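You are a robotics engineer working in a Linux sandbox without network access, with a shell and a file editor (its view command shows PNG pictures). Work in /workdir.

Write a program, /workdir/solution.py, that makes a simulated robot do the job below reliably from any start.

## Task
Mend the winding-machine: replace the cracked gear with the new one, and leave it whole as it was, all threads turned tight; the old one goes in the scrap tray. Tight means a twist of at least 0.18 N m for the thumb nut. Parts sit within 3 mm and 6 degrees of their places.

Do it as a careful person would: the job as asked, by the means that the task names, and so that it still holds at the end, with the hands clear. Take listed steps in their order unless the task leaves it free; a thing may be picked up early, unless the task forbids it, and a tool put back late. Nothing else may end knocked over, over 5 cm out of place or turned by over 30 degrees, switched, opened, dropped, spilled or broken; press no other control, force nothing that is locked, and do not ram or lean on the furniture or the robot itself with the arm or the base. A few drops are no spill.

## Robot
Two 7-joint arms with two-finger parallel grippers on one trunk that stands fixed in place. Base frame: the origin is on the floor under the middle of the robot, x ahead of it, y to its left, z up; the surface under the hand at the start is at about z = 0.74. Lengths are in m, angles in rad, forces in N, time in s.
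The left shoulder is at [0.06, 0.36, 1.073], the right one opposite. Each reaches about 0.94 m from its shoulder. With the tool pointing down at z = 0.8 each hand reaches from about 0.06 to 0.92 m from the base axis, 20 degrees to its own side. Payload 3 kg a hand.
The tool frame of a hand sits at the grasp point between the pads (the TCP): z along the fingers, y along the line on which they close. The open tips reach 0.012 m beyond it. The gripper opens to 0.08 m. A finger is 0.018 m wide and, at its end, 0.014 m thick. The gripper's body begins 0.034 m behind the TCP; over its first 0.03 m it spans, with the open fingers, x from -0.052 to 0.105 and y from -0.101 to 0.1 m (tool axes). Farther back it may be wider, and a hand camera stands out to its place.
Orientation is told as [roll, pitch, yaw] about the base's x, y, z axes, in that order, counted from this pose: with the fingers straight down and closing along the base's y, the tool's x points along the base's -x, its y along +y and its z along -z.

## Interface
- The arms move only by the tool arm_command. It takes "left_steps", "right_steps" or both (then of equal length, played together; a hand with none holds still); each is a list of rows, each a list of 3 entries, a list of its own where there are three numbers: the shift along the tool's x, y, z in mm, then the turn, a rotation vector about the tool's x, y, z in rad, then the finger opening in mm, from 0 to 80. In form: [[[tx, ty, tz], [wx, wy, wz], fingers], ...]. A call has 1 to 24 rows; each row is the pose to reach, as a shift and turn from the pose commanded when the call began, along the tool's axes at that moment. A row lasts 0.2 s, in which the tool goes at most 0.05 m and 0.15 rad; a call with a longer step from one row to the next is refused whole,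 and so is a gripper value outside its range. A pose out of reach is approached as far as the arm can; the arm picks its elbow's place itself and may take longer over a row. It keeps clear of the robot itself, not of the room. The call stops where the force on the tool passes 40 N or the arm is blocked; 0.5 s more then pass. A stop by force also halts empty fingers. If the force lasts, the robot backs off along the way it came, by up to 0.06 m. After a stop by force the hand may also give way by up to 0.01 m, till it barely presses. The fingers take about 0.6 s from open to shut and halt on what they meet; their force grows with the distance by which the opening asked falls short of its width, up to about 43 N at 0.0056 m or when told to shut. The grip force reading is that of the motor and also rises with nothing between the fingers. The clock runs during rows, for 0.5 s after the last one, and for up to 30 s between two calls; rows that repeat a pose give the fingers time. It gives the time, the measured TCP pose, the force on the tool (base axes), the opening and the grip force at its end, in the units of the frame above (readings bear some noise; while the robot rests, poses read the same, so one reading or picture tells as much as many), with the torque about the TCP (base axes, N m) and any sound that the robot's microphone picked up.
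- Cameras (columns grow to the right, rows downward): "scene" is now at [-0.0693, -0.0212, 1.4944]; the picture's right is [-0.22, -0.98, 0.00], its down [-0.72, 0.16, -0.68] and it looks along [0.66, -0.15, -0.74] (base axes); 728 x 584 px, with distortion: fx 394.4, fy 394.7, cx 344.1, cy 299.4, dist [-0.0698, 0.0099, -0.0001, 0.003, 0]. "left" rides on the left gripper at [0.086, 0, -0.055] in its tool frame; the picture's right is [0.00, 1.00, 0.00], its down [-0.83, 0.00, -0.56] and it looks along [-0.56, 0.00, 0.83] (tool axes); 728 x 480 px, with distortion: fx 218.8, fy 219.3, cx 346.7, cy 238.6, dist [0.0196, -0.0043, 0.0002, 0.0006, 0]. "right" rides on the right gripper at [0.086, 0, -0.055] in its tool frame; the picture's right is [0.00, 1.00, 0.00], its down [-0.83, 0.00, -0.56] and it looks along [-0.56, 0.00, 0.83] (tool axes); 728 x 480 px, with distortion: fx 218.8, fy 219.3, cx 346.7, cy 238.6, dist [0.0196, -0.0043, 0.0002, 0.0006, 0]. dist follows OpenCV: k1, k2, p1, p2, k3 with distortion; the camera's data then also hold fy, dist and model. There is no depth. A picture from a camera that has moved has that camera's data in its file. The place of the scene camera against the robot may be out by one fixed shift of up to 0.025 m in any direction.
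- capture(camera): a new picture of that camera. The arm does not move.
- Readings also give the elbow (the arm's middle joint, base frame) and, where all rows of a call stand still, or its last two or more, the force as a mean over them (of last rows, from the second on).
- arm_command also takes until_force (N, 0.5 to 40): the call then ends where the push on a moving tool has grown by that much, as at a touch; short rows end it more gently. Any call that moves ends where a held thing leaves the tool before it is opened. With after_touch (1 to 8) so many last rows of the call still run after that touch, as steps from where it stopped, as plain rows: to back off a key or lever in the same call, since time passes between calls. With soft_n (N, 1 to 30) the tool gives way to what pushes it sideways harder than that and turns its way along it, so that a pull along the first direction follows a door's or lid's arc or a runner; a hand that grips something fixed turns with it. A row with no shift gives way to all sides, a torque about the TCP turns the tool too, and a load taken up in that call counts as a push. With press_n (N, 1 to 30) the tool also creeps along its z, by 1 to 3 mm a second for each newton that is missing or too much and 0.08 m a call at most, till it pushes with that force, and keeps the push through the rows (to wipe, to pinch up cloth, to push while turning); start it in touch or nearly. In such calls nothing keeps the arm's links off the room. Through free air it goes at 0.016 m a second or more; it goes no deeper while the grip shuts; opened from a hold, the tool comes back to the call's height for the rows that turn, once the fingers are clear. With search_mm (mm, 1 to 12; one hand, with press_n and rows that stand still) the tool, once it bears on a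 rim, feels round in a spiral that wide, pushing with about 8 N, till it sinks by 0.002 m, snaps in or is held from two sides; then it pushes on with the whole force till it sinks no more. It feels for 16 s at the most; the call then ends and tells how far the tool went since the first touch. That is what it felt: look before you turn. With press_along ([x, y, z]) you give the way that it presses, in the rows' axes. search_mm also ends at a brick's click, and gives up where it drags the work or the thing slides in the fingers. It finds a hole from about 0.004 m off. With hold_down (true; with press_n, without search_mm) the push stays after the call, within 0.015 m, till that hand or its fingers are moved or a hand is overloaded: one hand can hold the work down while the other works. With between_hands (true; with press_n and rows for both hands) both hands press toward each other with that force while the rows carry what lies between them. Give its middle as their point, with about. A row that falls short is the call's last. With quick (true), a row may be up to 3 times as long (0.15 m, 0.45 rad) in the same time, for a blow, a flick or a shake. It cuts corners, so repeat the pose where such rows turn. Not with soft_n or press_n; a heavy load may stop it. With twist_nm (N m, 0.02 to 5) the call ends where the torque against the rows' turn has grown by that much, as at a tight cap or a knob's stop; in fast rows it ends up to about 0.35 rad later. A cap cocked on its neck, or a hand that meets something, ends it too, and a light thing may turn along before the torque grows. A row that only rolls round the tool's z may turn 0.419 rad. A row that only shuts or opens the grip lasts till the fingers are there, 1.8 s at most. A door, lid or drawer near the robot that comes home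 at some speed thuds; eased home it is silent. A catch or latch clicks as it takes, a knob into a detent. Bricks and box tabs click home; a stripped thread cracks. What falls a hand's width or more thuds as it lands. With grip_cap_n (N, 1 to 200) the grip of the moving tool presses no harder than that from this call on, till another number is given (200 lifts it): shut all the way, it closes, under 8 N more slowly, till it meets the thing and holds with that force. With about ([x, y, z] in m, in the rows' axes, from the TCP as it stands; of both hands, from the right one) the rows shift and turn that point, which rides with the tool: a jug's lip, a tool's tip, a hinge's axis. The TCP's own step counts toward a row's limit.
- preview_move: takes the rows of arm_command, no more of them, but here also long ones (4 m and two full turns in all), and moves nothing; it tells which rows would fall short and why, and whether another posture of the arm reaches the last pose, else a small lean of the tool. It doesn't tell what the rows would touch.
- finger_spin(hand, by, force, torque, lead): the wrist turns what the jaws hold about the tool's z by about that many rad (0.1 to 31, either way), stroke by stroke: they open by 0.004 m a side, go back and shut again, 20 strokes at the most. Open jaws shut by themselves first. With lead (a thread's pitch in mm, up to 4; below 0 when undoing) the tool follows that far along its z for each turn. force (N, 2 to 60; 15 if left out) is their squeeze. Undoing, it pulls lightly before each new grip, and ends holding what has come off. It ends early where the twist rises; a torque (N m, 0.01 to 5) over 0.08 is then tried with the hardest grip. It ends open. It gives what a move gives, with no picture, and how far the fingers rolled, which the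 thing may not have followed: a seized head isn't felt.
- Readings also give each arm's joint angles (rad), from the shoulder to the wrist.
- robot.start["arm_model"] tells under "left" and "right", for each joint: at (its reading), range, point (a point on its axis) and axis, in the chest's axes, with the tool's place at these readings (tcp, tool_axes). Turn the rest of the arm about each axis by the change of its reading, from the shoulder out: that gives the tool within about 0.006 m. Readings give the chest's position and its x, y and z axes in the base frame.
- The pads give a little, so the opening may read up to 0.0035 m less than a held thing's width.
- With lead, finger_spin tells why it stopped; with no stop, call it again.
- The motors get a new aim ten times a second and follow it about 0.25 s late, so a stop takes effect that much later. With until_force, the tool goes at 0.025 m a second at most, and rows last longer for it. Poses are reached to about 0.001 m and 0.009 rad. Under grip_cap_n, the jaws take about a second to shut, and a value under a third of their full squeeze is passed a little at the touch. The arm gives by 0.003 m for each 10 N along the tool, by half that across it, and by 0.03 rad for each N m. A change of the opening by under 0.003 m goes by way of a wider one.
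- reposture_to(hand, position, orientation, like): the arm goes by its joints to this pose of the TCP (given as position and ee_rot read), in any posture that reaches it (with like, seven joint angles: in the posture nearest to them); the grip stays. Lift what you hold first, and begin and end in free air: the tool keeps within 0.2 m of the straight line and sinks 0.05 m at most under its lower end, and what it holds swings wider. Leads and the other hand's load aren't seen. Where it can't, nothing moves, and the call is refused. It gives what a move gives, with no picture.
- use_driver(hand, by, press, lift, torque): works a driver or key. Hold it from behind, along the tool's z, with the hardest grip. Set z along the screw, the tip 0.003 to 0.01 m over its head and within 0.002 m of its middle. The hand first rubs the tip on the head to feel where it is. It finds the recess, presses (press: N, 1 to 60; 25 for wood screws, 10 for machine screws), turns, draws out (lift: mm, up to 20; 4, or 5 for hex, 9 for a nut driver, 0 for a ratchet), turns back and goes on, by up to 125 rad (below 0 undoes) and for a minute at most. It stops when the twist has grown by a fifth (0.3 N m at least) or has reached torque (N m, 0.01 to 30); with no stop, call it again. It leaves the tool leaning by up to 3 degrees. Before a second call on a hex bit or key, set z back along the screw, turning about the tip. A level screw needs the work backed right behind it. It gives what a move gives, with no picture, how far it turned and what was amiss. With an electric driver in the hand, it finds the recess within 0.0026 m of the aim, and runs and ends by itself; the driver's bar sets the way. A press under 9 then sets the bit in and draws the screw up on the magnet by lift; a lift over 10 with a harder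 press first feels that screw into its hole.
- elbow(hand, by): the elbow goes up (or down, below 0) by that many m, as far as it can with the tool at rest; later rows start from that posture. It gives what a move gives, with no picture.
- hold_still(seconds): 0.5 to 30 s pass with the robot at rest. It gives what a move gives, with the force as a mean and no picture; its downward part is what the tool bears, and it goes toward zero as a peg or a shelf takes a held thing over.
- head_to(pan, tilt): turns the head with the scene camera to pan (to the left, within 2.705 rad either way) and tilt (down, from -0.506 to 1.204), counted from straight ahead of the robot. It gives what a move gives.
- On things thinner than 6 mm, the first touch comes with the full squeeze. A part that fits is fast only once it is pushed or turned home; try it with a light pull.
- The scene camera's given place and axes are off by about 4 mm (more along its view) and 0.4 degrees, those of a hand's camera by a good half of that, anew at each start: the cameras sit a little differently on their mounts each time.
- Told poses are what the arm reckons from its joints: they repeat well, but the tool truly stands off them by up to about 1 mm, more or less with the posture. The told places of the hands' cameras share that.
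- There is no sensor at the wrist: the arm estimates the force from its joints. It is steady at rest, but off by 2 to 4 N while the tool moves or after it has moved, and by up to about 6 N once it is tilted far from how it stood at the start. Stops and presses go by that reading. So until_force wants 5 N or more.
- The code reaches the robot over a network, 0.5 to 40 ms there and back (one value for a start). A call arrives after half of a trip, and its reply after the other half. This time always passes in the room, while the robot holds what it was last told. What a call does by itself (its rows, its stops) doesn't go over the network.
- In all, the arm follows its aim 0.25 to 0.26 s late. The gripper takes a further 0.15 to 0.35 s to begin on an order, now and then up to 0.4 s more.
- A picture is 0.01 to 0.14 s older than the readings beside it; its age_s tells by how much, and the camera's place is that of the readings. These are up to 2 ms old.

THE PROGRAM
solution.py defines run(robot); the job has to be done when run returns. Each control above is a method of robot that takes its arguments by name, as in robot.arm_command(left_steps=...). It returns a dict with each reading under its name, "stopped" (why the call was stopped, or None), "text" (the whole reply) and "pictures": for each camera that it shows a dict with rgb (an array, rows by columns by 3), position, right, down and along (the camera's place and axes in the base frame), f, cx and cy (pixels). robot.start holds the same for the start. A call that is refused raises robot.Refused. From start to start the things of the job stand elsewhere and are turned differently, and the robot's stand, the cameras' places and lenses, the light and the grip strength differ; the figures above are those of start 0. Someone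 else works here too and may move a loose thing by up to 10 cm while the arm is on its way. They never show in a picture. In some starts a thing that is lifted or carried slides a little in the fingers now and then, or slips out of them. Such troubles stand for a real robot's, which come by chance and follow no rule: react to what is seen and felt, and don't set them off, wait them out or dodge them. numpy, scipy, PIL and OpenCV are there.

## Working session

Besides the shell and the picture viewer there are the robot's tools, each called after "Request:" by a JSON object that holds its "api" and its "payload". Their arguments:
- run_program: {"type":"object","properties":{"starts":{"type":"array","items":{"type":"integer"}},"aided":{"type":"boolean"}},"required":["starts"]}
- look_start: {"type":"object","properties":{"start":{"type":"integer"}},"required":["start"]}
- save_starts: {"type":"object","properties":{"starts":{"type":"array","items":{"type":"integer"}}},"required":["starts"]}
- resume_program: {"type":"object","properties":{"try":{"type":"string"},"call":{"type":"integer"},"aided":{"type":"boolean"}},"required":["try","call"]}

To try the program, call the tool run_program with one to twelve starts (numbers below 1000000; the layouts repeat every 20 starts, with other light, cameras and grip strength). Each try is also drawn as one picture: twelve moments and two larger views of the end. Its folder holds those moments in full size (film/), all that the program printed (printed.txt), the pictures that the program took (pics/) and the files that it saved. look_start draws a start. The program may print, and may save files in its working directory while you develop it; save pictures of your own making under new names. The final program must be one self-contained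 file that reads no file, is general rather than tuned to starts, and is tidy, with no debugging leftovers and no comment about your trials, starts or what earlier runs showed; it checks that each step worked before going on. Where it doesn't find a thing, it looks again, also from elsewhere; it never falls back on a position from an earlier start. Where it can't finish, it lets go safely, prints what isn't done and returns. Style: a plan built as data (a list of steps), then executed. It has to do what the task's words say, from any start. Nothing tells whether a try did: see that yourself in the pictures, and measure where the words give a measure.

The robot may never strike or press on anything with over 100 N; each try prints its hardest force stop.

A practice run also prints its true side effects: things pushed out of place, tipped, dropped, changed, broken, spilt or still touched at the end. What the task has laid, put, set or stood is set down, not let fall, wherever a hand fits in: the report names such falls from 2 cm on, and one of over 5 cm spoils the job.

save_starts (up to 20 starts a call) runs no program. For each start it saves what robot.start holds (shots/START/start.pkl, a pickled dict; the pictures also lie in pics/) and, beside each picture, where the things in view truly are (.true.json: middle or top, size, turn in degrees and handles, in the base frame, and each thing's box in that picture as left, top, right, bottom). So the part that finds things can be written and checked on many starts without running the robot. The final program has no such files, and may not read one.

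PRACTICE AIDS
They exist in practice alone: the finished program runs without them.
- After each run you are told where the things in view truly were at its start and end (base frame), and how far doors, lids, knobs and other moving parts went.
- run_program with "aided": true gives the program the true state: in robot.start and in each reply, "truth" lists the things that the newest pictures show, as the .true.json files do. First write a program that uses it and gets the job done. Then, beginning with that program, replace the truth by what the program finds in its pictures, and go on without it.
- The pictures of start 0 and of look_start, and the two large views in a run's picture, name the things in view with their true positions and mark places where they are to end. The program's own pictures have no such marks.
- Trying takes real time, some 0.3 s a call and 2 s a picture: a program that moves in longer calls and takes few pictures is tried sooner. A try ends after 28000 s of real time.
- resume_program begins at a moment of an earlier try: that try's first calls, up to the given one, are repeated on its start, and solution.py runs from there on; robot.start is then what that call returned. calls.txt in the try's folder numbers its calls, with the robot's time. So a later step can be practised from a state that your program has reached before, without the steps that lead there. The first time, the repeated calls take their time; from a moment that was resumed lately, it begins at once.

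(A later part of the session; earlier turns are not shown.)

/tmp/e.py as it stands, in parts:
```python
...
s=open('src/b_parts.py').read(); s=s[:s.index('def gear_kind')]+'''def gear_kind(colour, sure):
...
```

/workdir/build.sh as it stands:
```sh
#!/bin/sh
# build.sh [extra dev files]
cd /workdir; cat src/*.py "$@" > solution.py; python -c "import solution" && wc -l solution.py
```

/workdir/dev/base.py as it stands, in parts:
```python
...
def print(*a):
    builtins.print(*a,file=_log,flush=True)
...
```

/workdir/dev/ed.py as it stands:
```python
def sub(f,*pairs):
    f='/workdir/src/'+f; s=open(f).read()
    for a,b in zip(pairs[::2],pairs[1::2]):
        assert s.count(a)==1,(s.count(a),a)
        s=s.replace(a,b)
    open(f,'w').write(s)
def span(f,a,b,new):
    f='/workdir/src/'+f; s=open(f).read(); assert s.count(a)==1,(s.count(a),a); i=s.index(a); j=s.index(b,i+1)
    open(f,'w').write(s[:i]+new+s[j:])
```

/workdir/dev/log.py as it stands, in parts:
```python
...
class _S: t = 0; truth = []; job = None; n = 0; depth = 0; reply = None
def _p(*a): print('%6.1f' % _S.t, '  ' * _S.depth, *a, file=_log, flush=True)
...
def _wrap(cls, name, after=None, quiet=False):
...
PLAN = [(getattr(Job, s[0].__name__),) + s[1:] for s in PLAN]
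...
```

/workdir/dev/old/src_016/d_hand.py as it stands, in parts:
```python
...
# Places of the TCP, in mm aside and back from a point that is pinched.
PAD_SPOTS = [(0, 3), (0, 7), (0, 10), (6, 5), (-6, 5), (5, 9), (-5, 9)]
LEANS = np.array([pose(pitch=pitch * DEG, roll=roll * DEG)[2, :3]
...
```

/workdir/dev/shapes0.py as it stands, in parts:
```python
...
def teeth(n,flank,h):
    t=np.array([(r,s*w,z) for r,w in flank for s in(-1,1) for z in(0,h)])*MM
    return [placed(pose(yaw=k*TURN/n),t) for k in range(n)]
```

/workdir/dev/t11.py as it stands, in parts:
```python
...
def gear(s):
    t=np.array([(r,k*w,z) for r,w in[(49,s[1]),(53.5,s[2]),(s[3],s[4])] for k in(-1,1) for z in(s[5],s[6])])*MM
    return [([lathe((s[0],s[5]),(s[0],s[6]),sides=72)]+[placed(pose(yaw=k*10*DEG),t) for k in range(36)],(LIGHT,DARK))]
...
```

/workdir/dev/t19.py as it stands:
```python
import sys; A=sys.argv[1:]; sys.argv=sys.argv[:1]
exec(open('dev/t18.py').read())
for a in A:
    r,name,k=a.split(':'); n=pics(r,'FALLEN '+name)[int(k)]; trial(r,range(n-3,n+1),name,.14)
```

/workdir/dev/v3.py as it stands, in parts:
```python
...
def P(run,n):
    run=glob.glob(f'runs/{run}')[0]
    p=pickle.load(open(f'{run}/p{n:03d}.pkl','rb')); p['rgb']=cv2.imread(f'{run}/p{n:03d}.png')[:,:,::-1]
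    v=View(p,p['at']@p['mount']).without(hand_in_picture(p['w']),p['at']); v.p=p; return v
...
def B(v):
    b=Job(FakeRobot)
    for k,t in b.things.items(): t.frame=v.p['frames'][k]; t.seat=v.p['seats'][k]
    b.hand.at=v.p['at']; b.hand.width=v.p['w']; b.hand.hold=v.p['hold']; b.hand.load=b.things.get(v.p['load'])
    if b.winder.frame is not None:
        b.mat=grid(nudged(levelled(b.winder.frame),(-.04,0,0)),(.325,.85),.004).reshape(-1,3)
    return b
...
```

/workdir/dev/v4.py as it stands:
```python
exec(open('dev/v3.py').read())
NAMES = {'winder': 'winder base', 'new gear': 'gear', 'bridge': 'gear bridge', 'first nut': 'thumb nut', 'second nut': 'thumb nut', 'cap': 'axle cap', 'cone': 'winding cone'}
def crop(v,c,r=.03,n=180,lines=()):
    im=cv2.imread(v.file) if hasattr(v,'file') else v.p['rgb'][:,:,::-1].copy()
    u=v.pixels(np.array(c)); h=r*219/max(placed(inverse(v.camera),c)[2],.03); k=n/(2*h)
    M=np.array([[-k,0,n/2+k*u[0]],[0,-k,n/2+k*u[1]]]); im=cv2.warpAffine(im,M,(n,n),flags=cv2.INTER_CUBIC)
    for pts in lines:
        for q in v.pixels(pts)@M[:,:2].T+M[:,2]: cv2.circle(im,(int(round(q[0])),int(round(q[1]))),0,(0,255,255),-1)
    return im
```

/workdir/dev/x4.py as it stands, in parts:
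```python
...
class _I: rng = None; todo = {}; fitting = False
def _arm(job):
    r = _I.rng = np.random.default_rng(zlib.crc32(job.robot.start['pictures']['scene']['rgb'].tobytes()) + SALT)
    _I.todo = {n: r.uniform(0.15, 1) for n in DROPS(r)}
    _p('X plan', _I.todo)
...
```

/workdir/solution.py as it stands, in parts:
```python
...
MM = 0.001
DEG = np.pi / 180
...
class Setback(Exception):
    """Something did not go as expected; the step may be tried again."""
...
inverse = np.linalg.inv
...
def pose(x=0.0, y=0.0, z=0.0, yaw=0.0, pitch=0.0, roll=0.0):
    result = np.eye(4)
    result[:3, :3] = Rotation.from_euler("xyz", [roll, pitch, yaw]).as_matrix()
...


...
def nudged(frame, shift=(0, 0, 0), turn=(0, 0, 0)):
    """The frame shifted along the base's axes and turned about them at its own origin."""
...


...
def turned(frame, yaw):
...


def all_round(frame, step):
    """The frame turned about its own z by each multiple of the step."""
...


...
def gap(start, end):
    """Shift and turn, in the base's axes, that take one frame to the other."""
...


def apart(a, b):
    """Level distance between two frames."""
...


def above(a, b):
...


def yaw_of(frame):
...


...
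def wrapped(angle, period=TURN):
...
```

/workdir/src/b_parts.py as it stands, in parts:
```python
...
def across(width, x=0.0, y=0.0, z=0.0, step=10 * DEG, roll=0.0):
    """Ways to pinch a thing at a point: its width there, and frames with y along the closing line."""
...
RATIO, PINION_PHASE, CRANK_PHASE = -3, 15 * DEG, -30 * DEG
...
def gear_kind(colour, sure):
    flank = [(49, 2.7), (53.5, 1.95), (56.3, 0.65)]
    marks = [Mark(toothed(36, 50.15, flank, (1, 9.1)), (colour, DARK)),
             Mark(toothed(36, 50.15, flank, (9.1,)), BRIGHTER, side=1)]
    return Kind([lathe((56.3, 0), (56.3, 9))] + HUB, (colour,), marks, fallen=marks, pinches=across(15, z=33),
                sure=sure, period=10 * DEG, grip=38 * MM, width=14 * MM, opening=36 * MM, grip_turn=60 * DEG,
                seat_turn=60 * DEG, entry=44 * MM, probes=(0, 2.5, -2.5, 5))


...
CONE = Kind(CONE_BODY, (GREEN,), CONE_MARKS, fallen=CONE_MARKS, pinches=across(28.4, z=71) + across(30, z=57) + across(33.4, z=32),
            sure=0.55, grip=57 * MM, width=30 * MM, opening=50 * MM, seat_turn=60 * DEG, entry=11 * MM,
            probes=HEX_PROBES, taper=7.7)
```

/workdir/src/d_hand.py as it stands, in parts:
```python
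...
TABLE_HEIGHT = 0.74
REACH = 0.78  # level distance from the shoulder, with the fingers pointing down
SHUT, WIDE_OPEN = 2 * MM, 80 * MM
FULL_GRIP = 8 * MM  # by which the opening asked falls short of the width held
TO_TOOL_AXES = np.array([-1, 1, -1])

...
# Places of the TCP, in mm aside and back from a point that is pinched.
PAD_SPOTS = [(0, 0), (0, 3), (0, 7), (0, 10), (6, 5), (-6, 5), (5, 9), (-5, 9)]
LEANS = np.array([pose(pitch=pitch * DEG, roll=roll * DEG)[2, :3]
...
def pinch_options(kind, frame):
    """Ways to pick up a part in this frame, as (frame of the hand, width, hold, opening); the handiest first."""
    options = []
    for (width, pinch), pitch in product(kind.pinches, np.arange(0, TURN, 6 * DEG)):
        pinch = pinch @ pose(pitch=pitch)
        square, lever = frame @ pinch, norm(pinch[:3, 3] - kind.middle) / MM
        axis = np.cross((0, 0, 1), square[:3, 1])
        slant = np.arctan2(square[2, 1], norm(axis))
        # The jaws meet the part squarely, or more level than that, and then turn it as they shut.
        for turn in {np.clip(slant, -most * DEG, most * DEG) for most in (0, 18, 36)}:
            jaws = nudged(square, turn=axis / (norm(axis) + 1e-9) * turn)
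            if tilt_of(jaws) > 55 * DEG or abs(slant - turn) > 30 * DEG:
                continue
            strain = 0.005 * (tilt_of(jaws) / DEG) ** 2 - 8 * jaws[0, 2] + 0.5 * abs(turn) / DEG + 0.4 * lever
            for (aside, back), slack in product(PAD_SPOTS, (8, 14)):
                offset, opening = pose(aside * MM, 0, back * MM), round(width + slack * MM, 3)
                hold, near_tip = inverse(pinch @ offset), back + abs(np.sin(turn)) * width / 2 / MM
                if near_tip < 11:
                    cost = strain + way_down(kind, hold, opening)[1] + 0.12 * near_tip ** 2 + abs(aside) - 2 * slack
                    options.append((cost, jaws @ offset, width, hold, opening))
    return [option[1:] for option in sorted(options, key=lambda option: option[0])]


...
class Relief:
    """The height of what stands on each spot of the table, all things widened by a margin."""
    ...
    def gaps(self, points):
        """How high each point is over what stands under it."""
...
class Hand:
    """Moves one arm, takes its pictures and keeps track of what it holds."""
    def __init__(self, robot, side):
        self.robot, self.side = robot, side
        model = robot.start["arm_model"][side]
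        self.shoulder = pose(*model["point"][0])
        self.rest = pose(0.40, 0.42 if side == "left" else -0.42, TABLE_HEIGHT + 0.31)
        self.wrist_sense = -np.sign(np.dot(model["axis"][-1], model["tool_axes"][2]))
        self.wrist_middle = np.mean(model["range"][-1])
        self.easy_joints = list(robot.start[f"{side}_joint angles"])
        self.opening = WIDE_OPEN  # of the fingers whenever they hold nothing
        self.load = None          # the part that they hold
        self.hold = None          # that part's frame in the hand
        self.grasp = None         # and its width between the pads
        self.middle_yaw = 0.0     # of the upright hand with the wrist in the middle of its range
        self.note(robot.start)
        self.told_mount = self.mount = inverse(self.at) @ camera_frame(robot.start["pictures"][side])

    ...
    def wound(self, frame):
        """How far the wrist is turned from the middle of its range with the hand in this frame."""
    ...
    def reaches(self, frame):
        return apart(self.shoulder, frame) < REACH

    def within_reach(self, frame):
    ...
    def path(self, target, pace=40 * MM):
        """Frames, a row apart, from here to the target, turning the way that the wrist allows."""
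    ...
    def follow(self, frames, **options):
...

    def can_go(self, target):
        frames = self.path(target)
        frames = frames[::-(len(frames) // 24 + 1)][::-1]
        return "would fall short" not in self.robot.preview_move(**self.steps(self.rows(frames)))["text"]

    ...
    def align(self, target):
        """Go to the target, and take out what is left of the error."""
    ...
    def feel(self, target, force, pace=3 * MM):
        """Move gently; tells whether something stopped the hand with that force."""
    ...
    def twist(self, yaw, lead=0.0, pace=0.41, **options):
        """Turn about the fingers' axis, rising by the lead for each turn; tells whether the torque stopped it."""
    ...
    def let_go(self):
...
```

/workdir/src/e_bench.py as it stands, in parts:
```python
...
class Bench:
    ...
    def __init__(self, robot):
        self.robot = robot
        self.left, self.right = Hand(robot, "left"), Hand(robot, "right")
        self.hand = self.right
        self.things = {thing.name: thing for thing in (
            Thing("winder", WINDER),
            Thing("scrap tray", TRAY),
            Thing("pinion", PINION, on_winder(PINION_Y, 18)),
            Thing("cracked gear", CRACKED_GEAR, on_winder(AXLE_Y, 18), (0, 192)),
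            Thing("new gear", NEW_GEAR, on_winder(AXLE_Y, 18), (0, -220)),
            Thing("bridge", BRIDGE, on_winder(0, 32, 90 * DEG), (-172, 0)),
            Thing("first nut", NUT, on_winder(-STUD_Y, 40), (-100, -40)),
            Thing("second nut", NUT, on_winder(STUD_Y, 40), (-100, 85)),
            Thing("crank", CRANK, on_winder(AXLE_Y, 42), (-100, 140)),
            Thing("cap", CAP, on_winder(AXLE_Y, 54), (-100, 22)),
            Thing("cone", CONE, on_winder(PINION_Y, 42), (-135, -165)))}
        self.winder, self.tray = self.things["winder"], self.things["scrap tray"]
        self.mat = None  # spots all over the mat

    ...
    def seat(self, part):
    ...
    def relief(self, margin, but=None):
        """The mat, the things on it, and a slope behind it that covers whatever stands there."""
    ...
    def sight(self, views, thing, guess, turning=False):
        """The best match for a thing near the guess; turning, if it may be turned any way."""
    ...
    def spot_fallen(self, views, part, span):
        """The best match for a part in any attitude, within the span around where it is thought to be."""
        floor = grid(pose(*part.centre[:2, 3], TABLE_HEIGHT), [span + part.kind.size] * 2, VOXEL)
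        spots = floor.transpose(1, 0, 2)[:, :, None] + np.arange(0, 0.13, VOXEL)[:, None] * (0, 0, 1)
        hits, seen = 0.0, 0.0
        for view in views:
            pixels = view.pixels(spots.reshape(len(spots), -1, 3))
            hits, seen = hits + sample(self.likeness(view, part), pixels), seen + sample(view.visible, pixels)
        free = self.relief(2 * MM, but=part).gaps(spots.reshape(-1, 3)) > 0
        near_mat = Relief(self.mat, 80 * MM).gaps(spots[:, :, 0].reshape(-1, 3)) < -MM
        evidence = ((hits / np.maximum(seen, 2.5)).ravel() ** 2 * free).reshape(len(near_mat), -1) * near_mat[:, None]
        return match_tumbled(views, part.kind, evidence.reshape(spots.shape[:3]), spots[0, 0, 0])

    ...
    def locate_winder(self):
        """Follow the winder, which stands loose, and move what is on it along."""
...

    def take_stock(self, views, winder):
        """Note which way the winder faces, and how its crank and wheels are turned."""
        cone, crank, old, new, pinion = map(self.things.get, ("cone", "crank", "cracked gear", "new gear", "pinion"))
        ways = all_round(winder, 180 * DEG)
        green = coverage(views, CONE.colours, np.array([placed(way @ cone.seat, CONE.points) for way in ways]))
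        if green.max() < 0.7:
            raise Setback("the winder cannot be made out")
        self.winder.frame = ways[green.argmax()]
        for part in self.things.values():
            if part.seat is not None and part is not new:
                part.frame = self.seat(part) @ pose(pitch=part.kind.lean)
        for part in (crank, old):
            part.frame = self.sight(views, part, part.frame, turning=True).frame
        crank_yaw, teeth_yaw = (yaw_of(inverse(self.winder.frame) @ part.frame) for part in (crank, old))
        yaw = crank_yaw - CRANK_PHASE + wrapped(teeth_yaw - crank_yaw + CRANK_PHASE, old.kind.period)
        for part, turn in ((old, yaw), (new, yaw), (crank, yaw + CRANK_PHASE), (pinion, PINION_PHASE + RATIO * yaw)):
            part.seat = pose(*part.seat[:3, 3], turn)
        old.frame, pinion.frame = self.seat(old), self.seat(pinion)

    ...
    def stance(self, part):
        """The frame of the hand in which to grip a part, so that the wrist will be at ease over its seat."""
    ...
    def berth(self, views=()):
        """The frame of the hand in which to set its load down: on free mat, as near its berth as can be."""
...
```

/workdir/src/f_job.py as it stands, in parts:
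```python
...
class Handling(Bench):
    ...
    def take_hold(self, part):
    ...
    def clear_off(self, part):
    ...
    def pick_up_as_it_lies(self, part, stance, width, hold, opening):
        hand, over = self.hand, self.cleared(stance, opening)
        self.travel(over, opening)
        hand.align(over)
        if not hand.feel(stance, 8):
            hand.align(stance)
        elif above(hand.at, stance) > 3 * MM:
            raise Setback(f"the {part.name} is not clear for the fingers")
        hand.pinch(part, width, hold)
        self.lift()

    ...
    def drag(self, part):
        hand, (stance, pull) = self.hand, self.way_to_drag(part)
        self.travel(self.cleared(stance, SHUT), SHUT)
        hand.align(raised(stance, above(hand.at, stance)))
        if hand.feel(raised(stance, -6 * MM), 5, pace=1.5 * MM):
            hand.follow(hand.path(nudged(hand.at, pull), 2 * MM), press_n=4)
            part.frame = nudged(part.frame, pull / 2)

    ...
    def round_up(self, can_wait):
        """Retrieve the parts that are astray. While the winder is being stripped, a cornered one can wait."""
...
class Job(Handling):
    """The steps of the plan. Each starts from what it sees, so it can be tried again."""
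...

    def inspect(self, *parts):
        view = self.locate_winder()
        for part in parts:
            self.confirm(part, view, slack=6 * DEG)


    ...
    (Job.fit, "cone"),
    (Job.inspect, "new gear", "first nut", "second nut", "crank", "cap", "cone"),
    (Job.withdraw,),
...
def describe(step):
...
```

View /workdir/v/a.png

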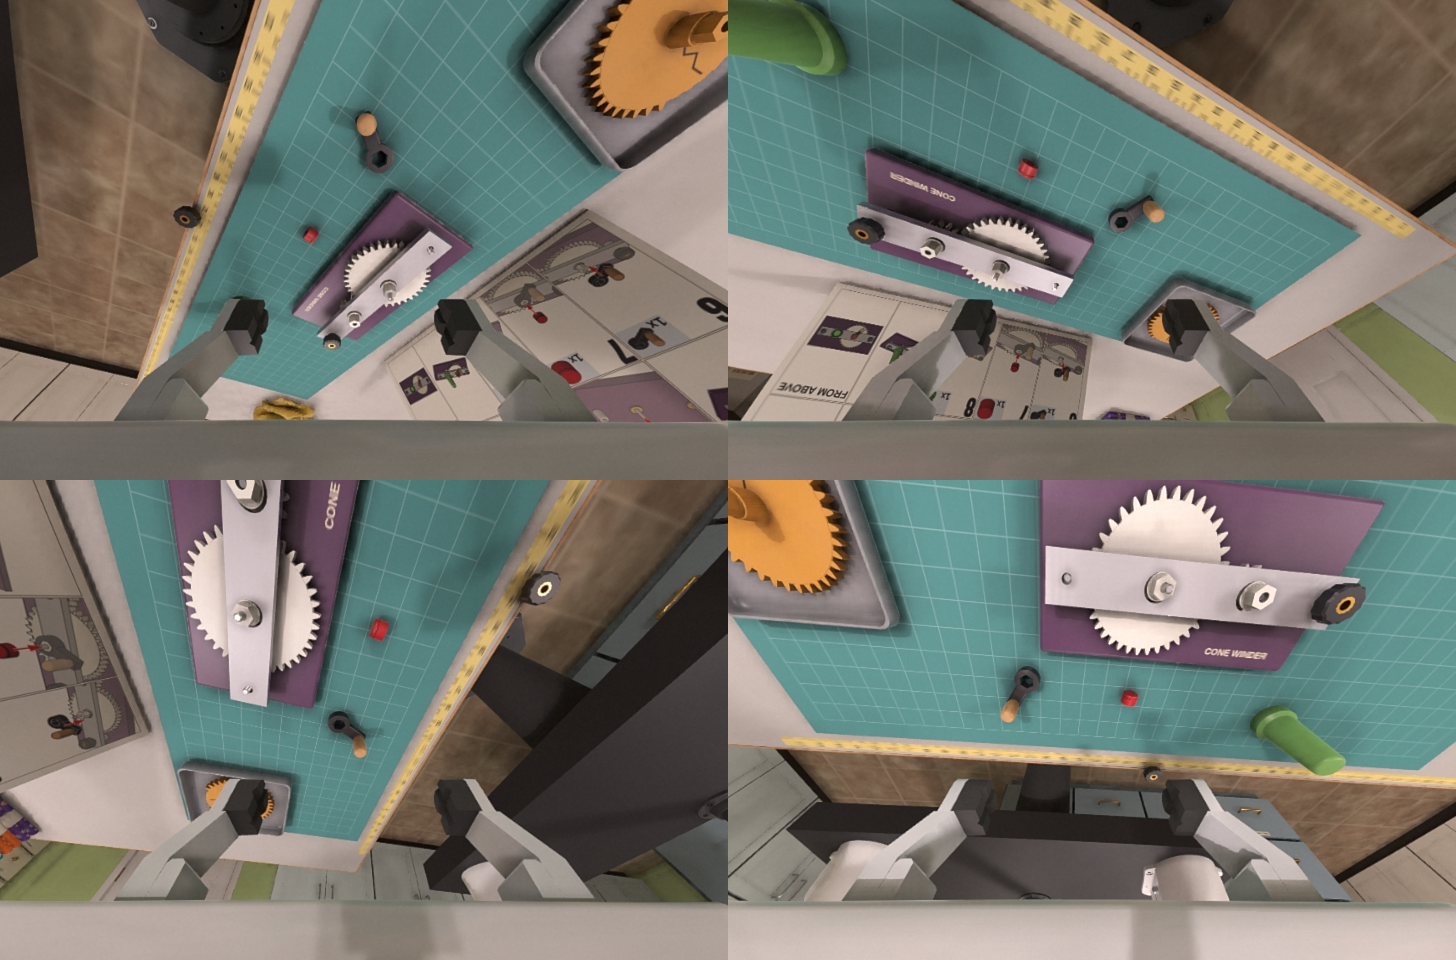

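```bash
cd /workdir; python - <<'E'
import sys; sys.path.insert(0,'dev')
from ed import *
sub('b_parts.py','pinches=across(15, z=33)','pinches=across(19, z=22)')
sub('d_hand.py','PAD_SPOTS = [(0, 0), (0, 3),','PAD_SPOTS = [(0, 3),',
'for turn in {np.clip(slant, -most * DEG, most * DEG) for most in (0, 18, 36)}:','for turn in (0, np.clip(slant, -18 * DEG, 18 * DEG)):',
'''REACH = 0.78  # level distance from the shoulder, with the fingers pointing down
''','''REACH = 0.78         # level distance from the shoulder, with the fingers pointing down
REACH_ACROSS = 0.62  # and sideways, before an arm comes too near the other
WRIST_RANGE = 155 * DEG
''',
'pose(0.40, 0.42 if side == "left" else -0.42, TABLE_HEIGHT + 0.31)','pose(0.38, 0.56 if side == "left" else -0.56, TABLE_HEIGHT + 0.31)',
'''        return apart(self.shoulder, frame) < REACH
''','''        return apart(self.shoulder, frame) < REACH and abs(gap(self.shoulder, frame)[0][1]) < REACH_ACROSS
''',
'''    def can_go(self, target):
''','''    def can_go(self, target):
        if abs(self.wound(target)) > WRIST_RANGE:
            return False
''')
sub('e_bench.py','(-172, 0)','(-120, 0)','(-100, -40)','(-168, -42)','(-100, 85)','(-90, 148)','(-100, 140)','(-145, 150)','(-100, 22)','(-168, 32)',
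'''        free = self.relief(2 * MM, but=part).gaps(spots.reshape(-1, 3)) > 0
        near_mat = Relief(self.mat, 80 * MM)''','''        gaps = self.relief(2 * MM, but=part).gaps(spots.reshape(-1, 3))
        free = (gaps > 0) & (gaps < part.kind.size + 25 * MM)
        near_mat = Relief(self.mat, 60 * MM)''')
span('e_bench.py','''    def take_stock(''','''        ways = all_round(winder''','''    def train_yaw(self, views, gear):
        """How the big gear is turned on the winder: roughly by the crank, finely by its own teeth."""
        crank = self.things["crank"]
        for part in (crank, gear):
            part.frame = self.sight(views, part, part.frame, turning=True).frame
        crank_yaw, teeth_yaw = (yaw_of(inverse(self.winder.frame) @ part.frame) for part in (crank, gear))
        return crank_yaw - CRANK_PHASE + wrapped(teeth_yaw - crank_yaw + CRANK_PHASE, gear.kind.period)

    def take_stock(self, views, winder):
        """Note which way the winder faces, and how its crank and wheels are turned."""
        cone, crank, old, new, pinion = map(self.things.get, ("cone", "crank", "cracked gear", "new gear", "pinion"))
''')
sub('e_bench.py','''        for part in (crank, old):
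            part.frame = self.sight(views, part, part.frame, turning=True).frame
        crank_yaw, teeth_yaw = (yaw_of(inverse(self.winder.frame) @ part.frame) for part in (crank, old))
        yaw = crank_yaw - CRANK_PHASE + wrapped(teeth_yaw - crank_yaw + CRANK_PHASE, old.kind.period)
''','''        yaw = self.train_yaw(views, old)
''')
sub('f_job.py','''        if not hand.feel(stance, 8):
            hand.align(stance)
        elif above(hand.at, stance) > 3 * MM:
''','''        if hand.feel(stance, 7) and above(hand.at, stance) > 3 * MM:
''',
'hand.follow(hand.path(nudged(hand.at, pull), 2 * MM), press_n=4)','hand.follow([hand.at] * 4 + hand.path(nudged(hand.at, pull), 1.3 * MM), press_n=7)',
'''    def inspect(self''','''    def wind_back(self, cone, gear):
        """If the wheels were turned while the parts went on, turn them back by the cone."""
        self.round_up(can_wait=False)
        for _ in range(5):
            off = wrapped(self.train_yaw([self.locate_winder()], gear) - yaw_of(gear.seat))
            if abs(off) < 2 * DEG:
                return
            self.take_hold(cone)
            self.hand.twist(np.clip(-RATIO * off, -1, 1), pace=0.05)
            self.hand.let_go()
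            self.clear_off(cone)
        raise Setback("the wheels do not turn back")

    def inspect(self''',
'''    (Job.inspect,''','''    (Job.wind_back, "cone", "new gear"),
    (Job.inspect,''')
E
cat >> dev/x4.py <<'E'
_send = Hand.send
def send(self, *a, **k):
    if _S.t > LIMIT or time.time() - _T0 > 4000: raise KeyboardInterrupt
    return _send(self, *a, **k)
Hand.send = send; _T0 = time.time(); LIMIT = 1400
_run2 = run
def run(robot):
    try: _run2(robot)
    except KeyboardInterrupt: print('dev time limit')
E
cat > dev/x4a.py <<'E'
def _arm2(job):
    _arm(job); r = _I.rng
    if r.uniform() < 0.34: _I.todo = {}; _I.twist = r.choice([-1, 1]) * r.uniform(10, 28) * DEG
    else:
        _I.todo = {('bridge', False): r.uniform(0.25, 0.7), ('bridge', True): r.uniform(0.1, 0.6), ('cracked gear', False): r.uniform(0.1, 1), ('new gear', True): r.uniform(0.3, 1)}
        del PLAN[12:-1]
    _p('X plan', _I.todo, getattr(_I, 'twist', 0))
PLAN[0] = (_arm2,)
_insert = Job.insert
def insert(self, part, turn):
    if part.kind is CONE and getattr(_I, 'twist', 0): self.hand.hold = self.hand.hold @ pose(yaw=_I.twist); _I.twist = 0
    return _insert(self, part, turn)
Job.insert = insert
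_wrap(Job, 'train_yaw', lambda s, r, *a: _p('TRAIN %.1f' % (r / DEG)), True)
E
./build.sh dev/log.py dev/x4.py dev/x4a.py; python -c "
import solution as s; print([s.describe(p) for p in s.PLAN[10:13]])"; rm -f log.txt
```

```text
1768 solution.py
['fit new gear', 'fit bridge', 'fit first nut']
```

```bash
cd /workdir; cat > dev/t20.py <<'E'
exec(open('dev/v4.py').read())
import time
Hand.can_go=lambda s,t: not -135<yaw_of(t)/DEG<-70
for r in ('017_start135','017_start130'):
    v=P(r,8); b=B(v); h=b.hand
    for n in ('cone','cap','crank','first nut','second nut','bridge'): b.things[n].frame=b.seat(b.things[n])@pose(pitch=b.things[n].kind.lean)
    for n in ('cone','cap','crank','first nut','second nut','bridge'):
        p=b.things[n]; st=b.stance(p); h.load,h.hold,h.opening,h.grasp=p,inverse(st)@p.frame,p.kind.opening,p.kind.width
        t=time.time(); e=b.berth(); p.frame=e@h.hold; h.load=None
        print(n,np.round(gap(b.winder.frame,p.frame)[0]*1000),'yaw %.0f -> %.0f, again %.0f'%(yaw_of(st)/DEG,yaw_of(e)/DEG,yaw_of(b.stance(p))/DEG),'%.1fs'%(time.time()-t))
E
./build.sh; python dev/t20.py; python dev/t19.py "017_start130:new gear:1" "017_start131:cracked gear:1" "017_start128:new gear:4" 017_start139:bridge:2 "017_start137:second nut:0" "017_start133:first nut:0"; ./build.sh dev/log.py dev/x4.py dev/x4a.py
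```

```text
1629 solution.py
cone [-135. -153.    0.] yaw -0 -> -0, again -0 0.0s
cap [-166.   31.    0.] yaw -0 -> -0, again -0 0.0s
crank [-146.  151.    1.] yaw -30 -> -30, again -30 0.0s
first nut [-167.  -41.    0.] yaw -0 -> -30, again -30 0.0s
second nut [-90. 147.   0.] yaw -0 -> -0, again -0 0.0s
bridge [-119.   -1.    0.] yaw 90 -> 90, again 90 0.0s
cone [-135. -165.    0.] yaw -0 -> -0, again -0 0.0s
cap [-166.   31.    0.] yaw -0 -> -0, again -0 0.0s
crank [-146.  151.    1.] yaw -30 -> -30, again -30 0.0s
first nut [-167.  -41.    0.] yaw -0 -> -0, again -0 0.0s
second nut [-90. 147.   0.] yaw -0 -> -0, again -0 0.0s
bridge [-119.   -1.    0.] yaw 90 -> 90, again 90 0.0s
start130 new gear tilt 38/39 sh 0.76 stands False DRAG at [ 5 -1 37] y-0 pull [  0 -25] #0 w19 o33 tcp[-1  1 25] pick[ 11 -19  54] place[ 0 18 10] resid 0 at [   0 -221    0] 3s
start131 cracked gear tilt 12/12 sh 0.71 stands False DRAG at [-3 -3 40] y-0 pull [  0 -25] #0 w19 o33 tcp[-1  0 25] pick[ 9  4 41] place[ 0 12  0] resid 0 at [-130  251    0] 6s
start128 new gear tilt 18/18 sh 0.81 stands False DRAG at [ 3 -3 40] y-0 pull [ 13 -22] #0 w19 o33 tcp[ 0  0 25] pick[12 -7 80] place[ 0  6 20] resid 0 at [   0 -221    0] 3s
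start139 bridge tilt 36/35 sh 0.74 stands False DRAG at [ 4  3 24] y-0 pull [-22  12] NO PINCH 1s [-122.  -14.   13.]
start137 second nut tilt 76/0 sh 0.45 stands False DRAG at [ 1  0 23] y-0 pull [-22  12] #0 w25 o39 tcp[ 3  6 20] pick[-16 -32   8] place[ 0 42 60] resid 0 at [-61 163   0] 3s
start133 first nut tilt 179/180 sh 0.65 stands False DRAG at [ 0 -2 19] y90 pull [25  0] #0 w25 o39 tcp[-1  3  2] pick[  0 -29 -64] place[  0  54 136] resid 96 at [-134  251   15] 9s
1768 solution.py
```

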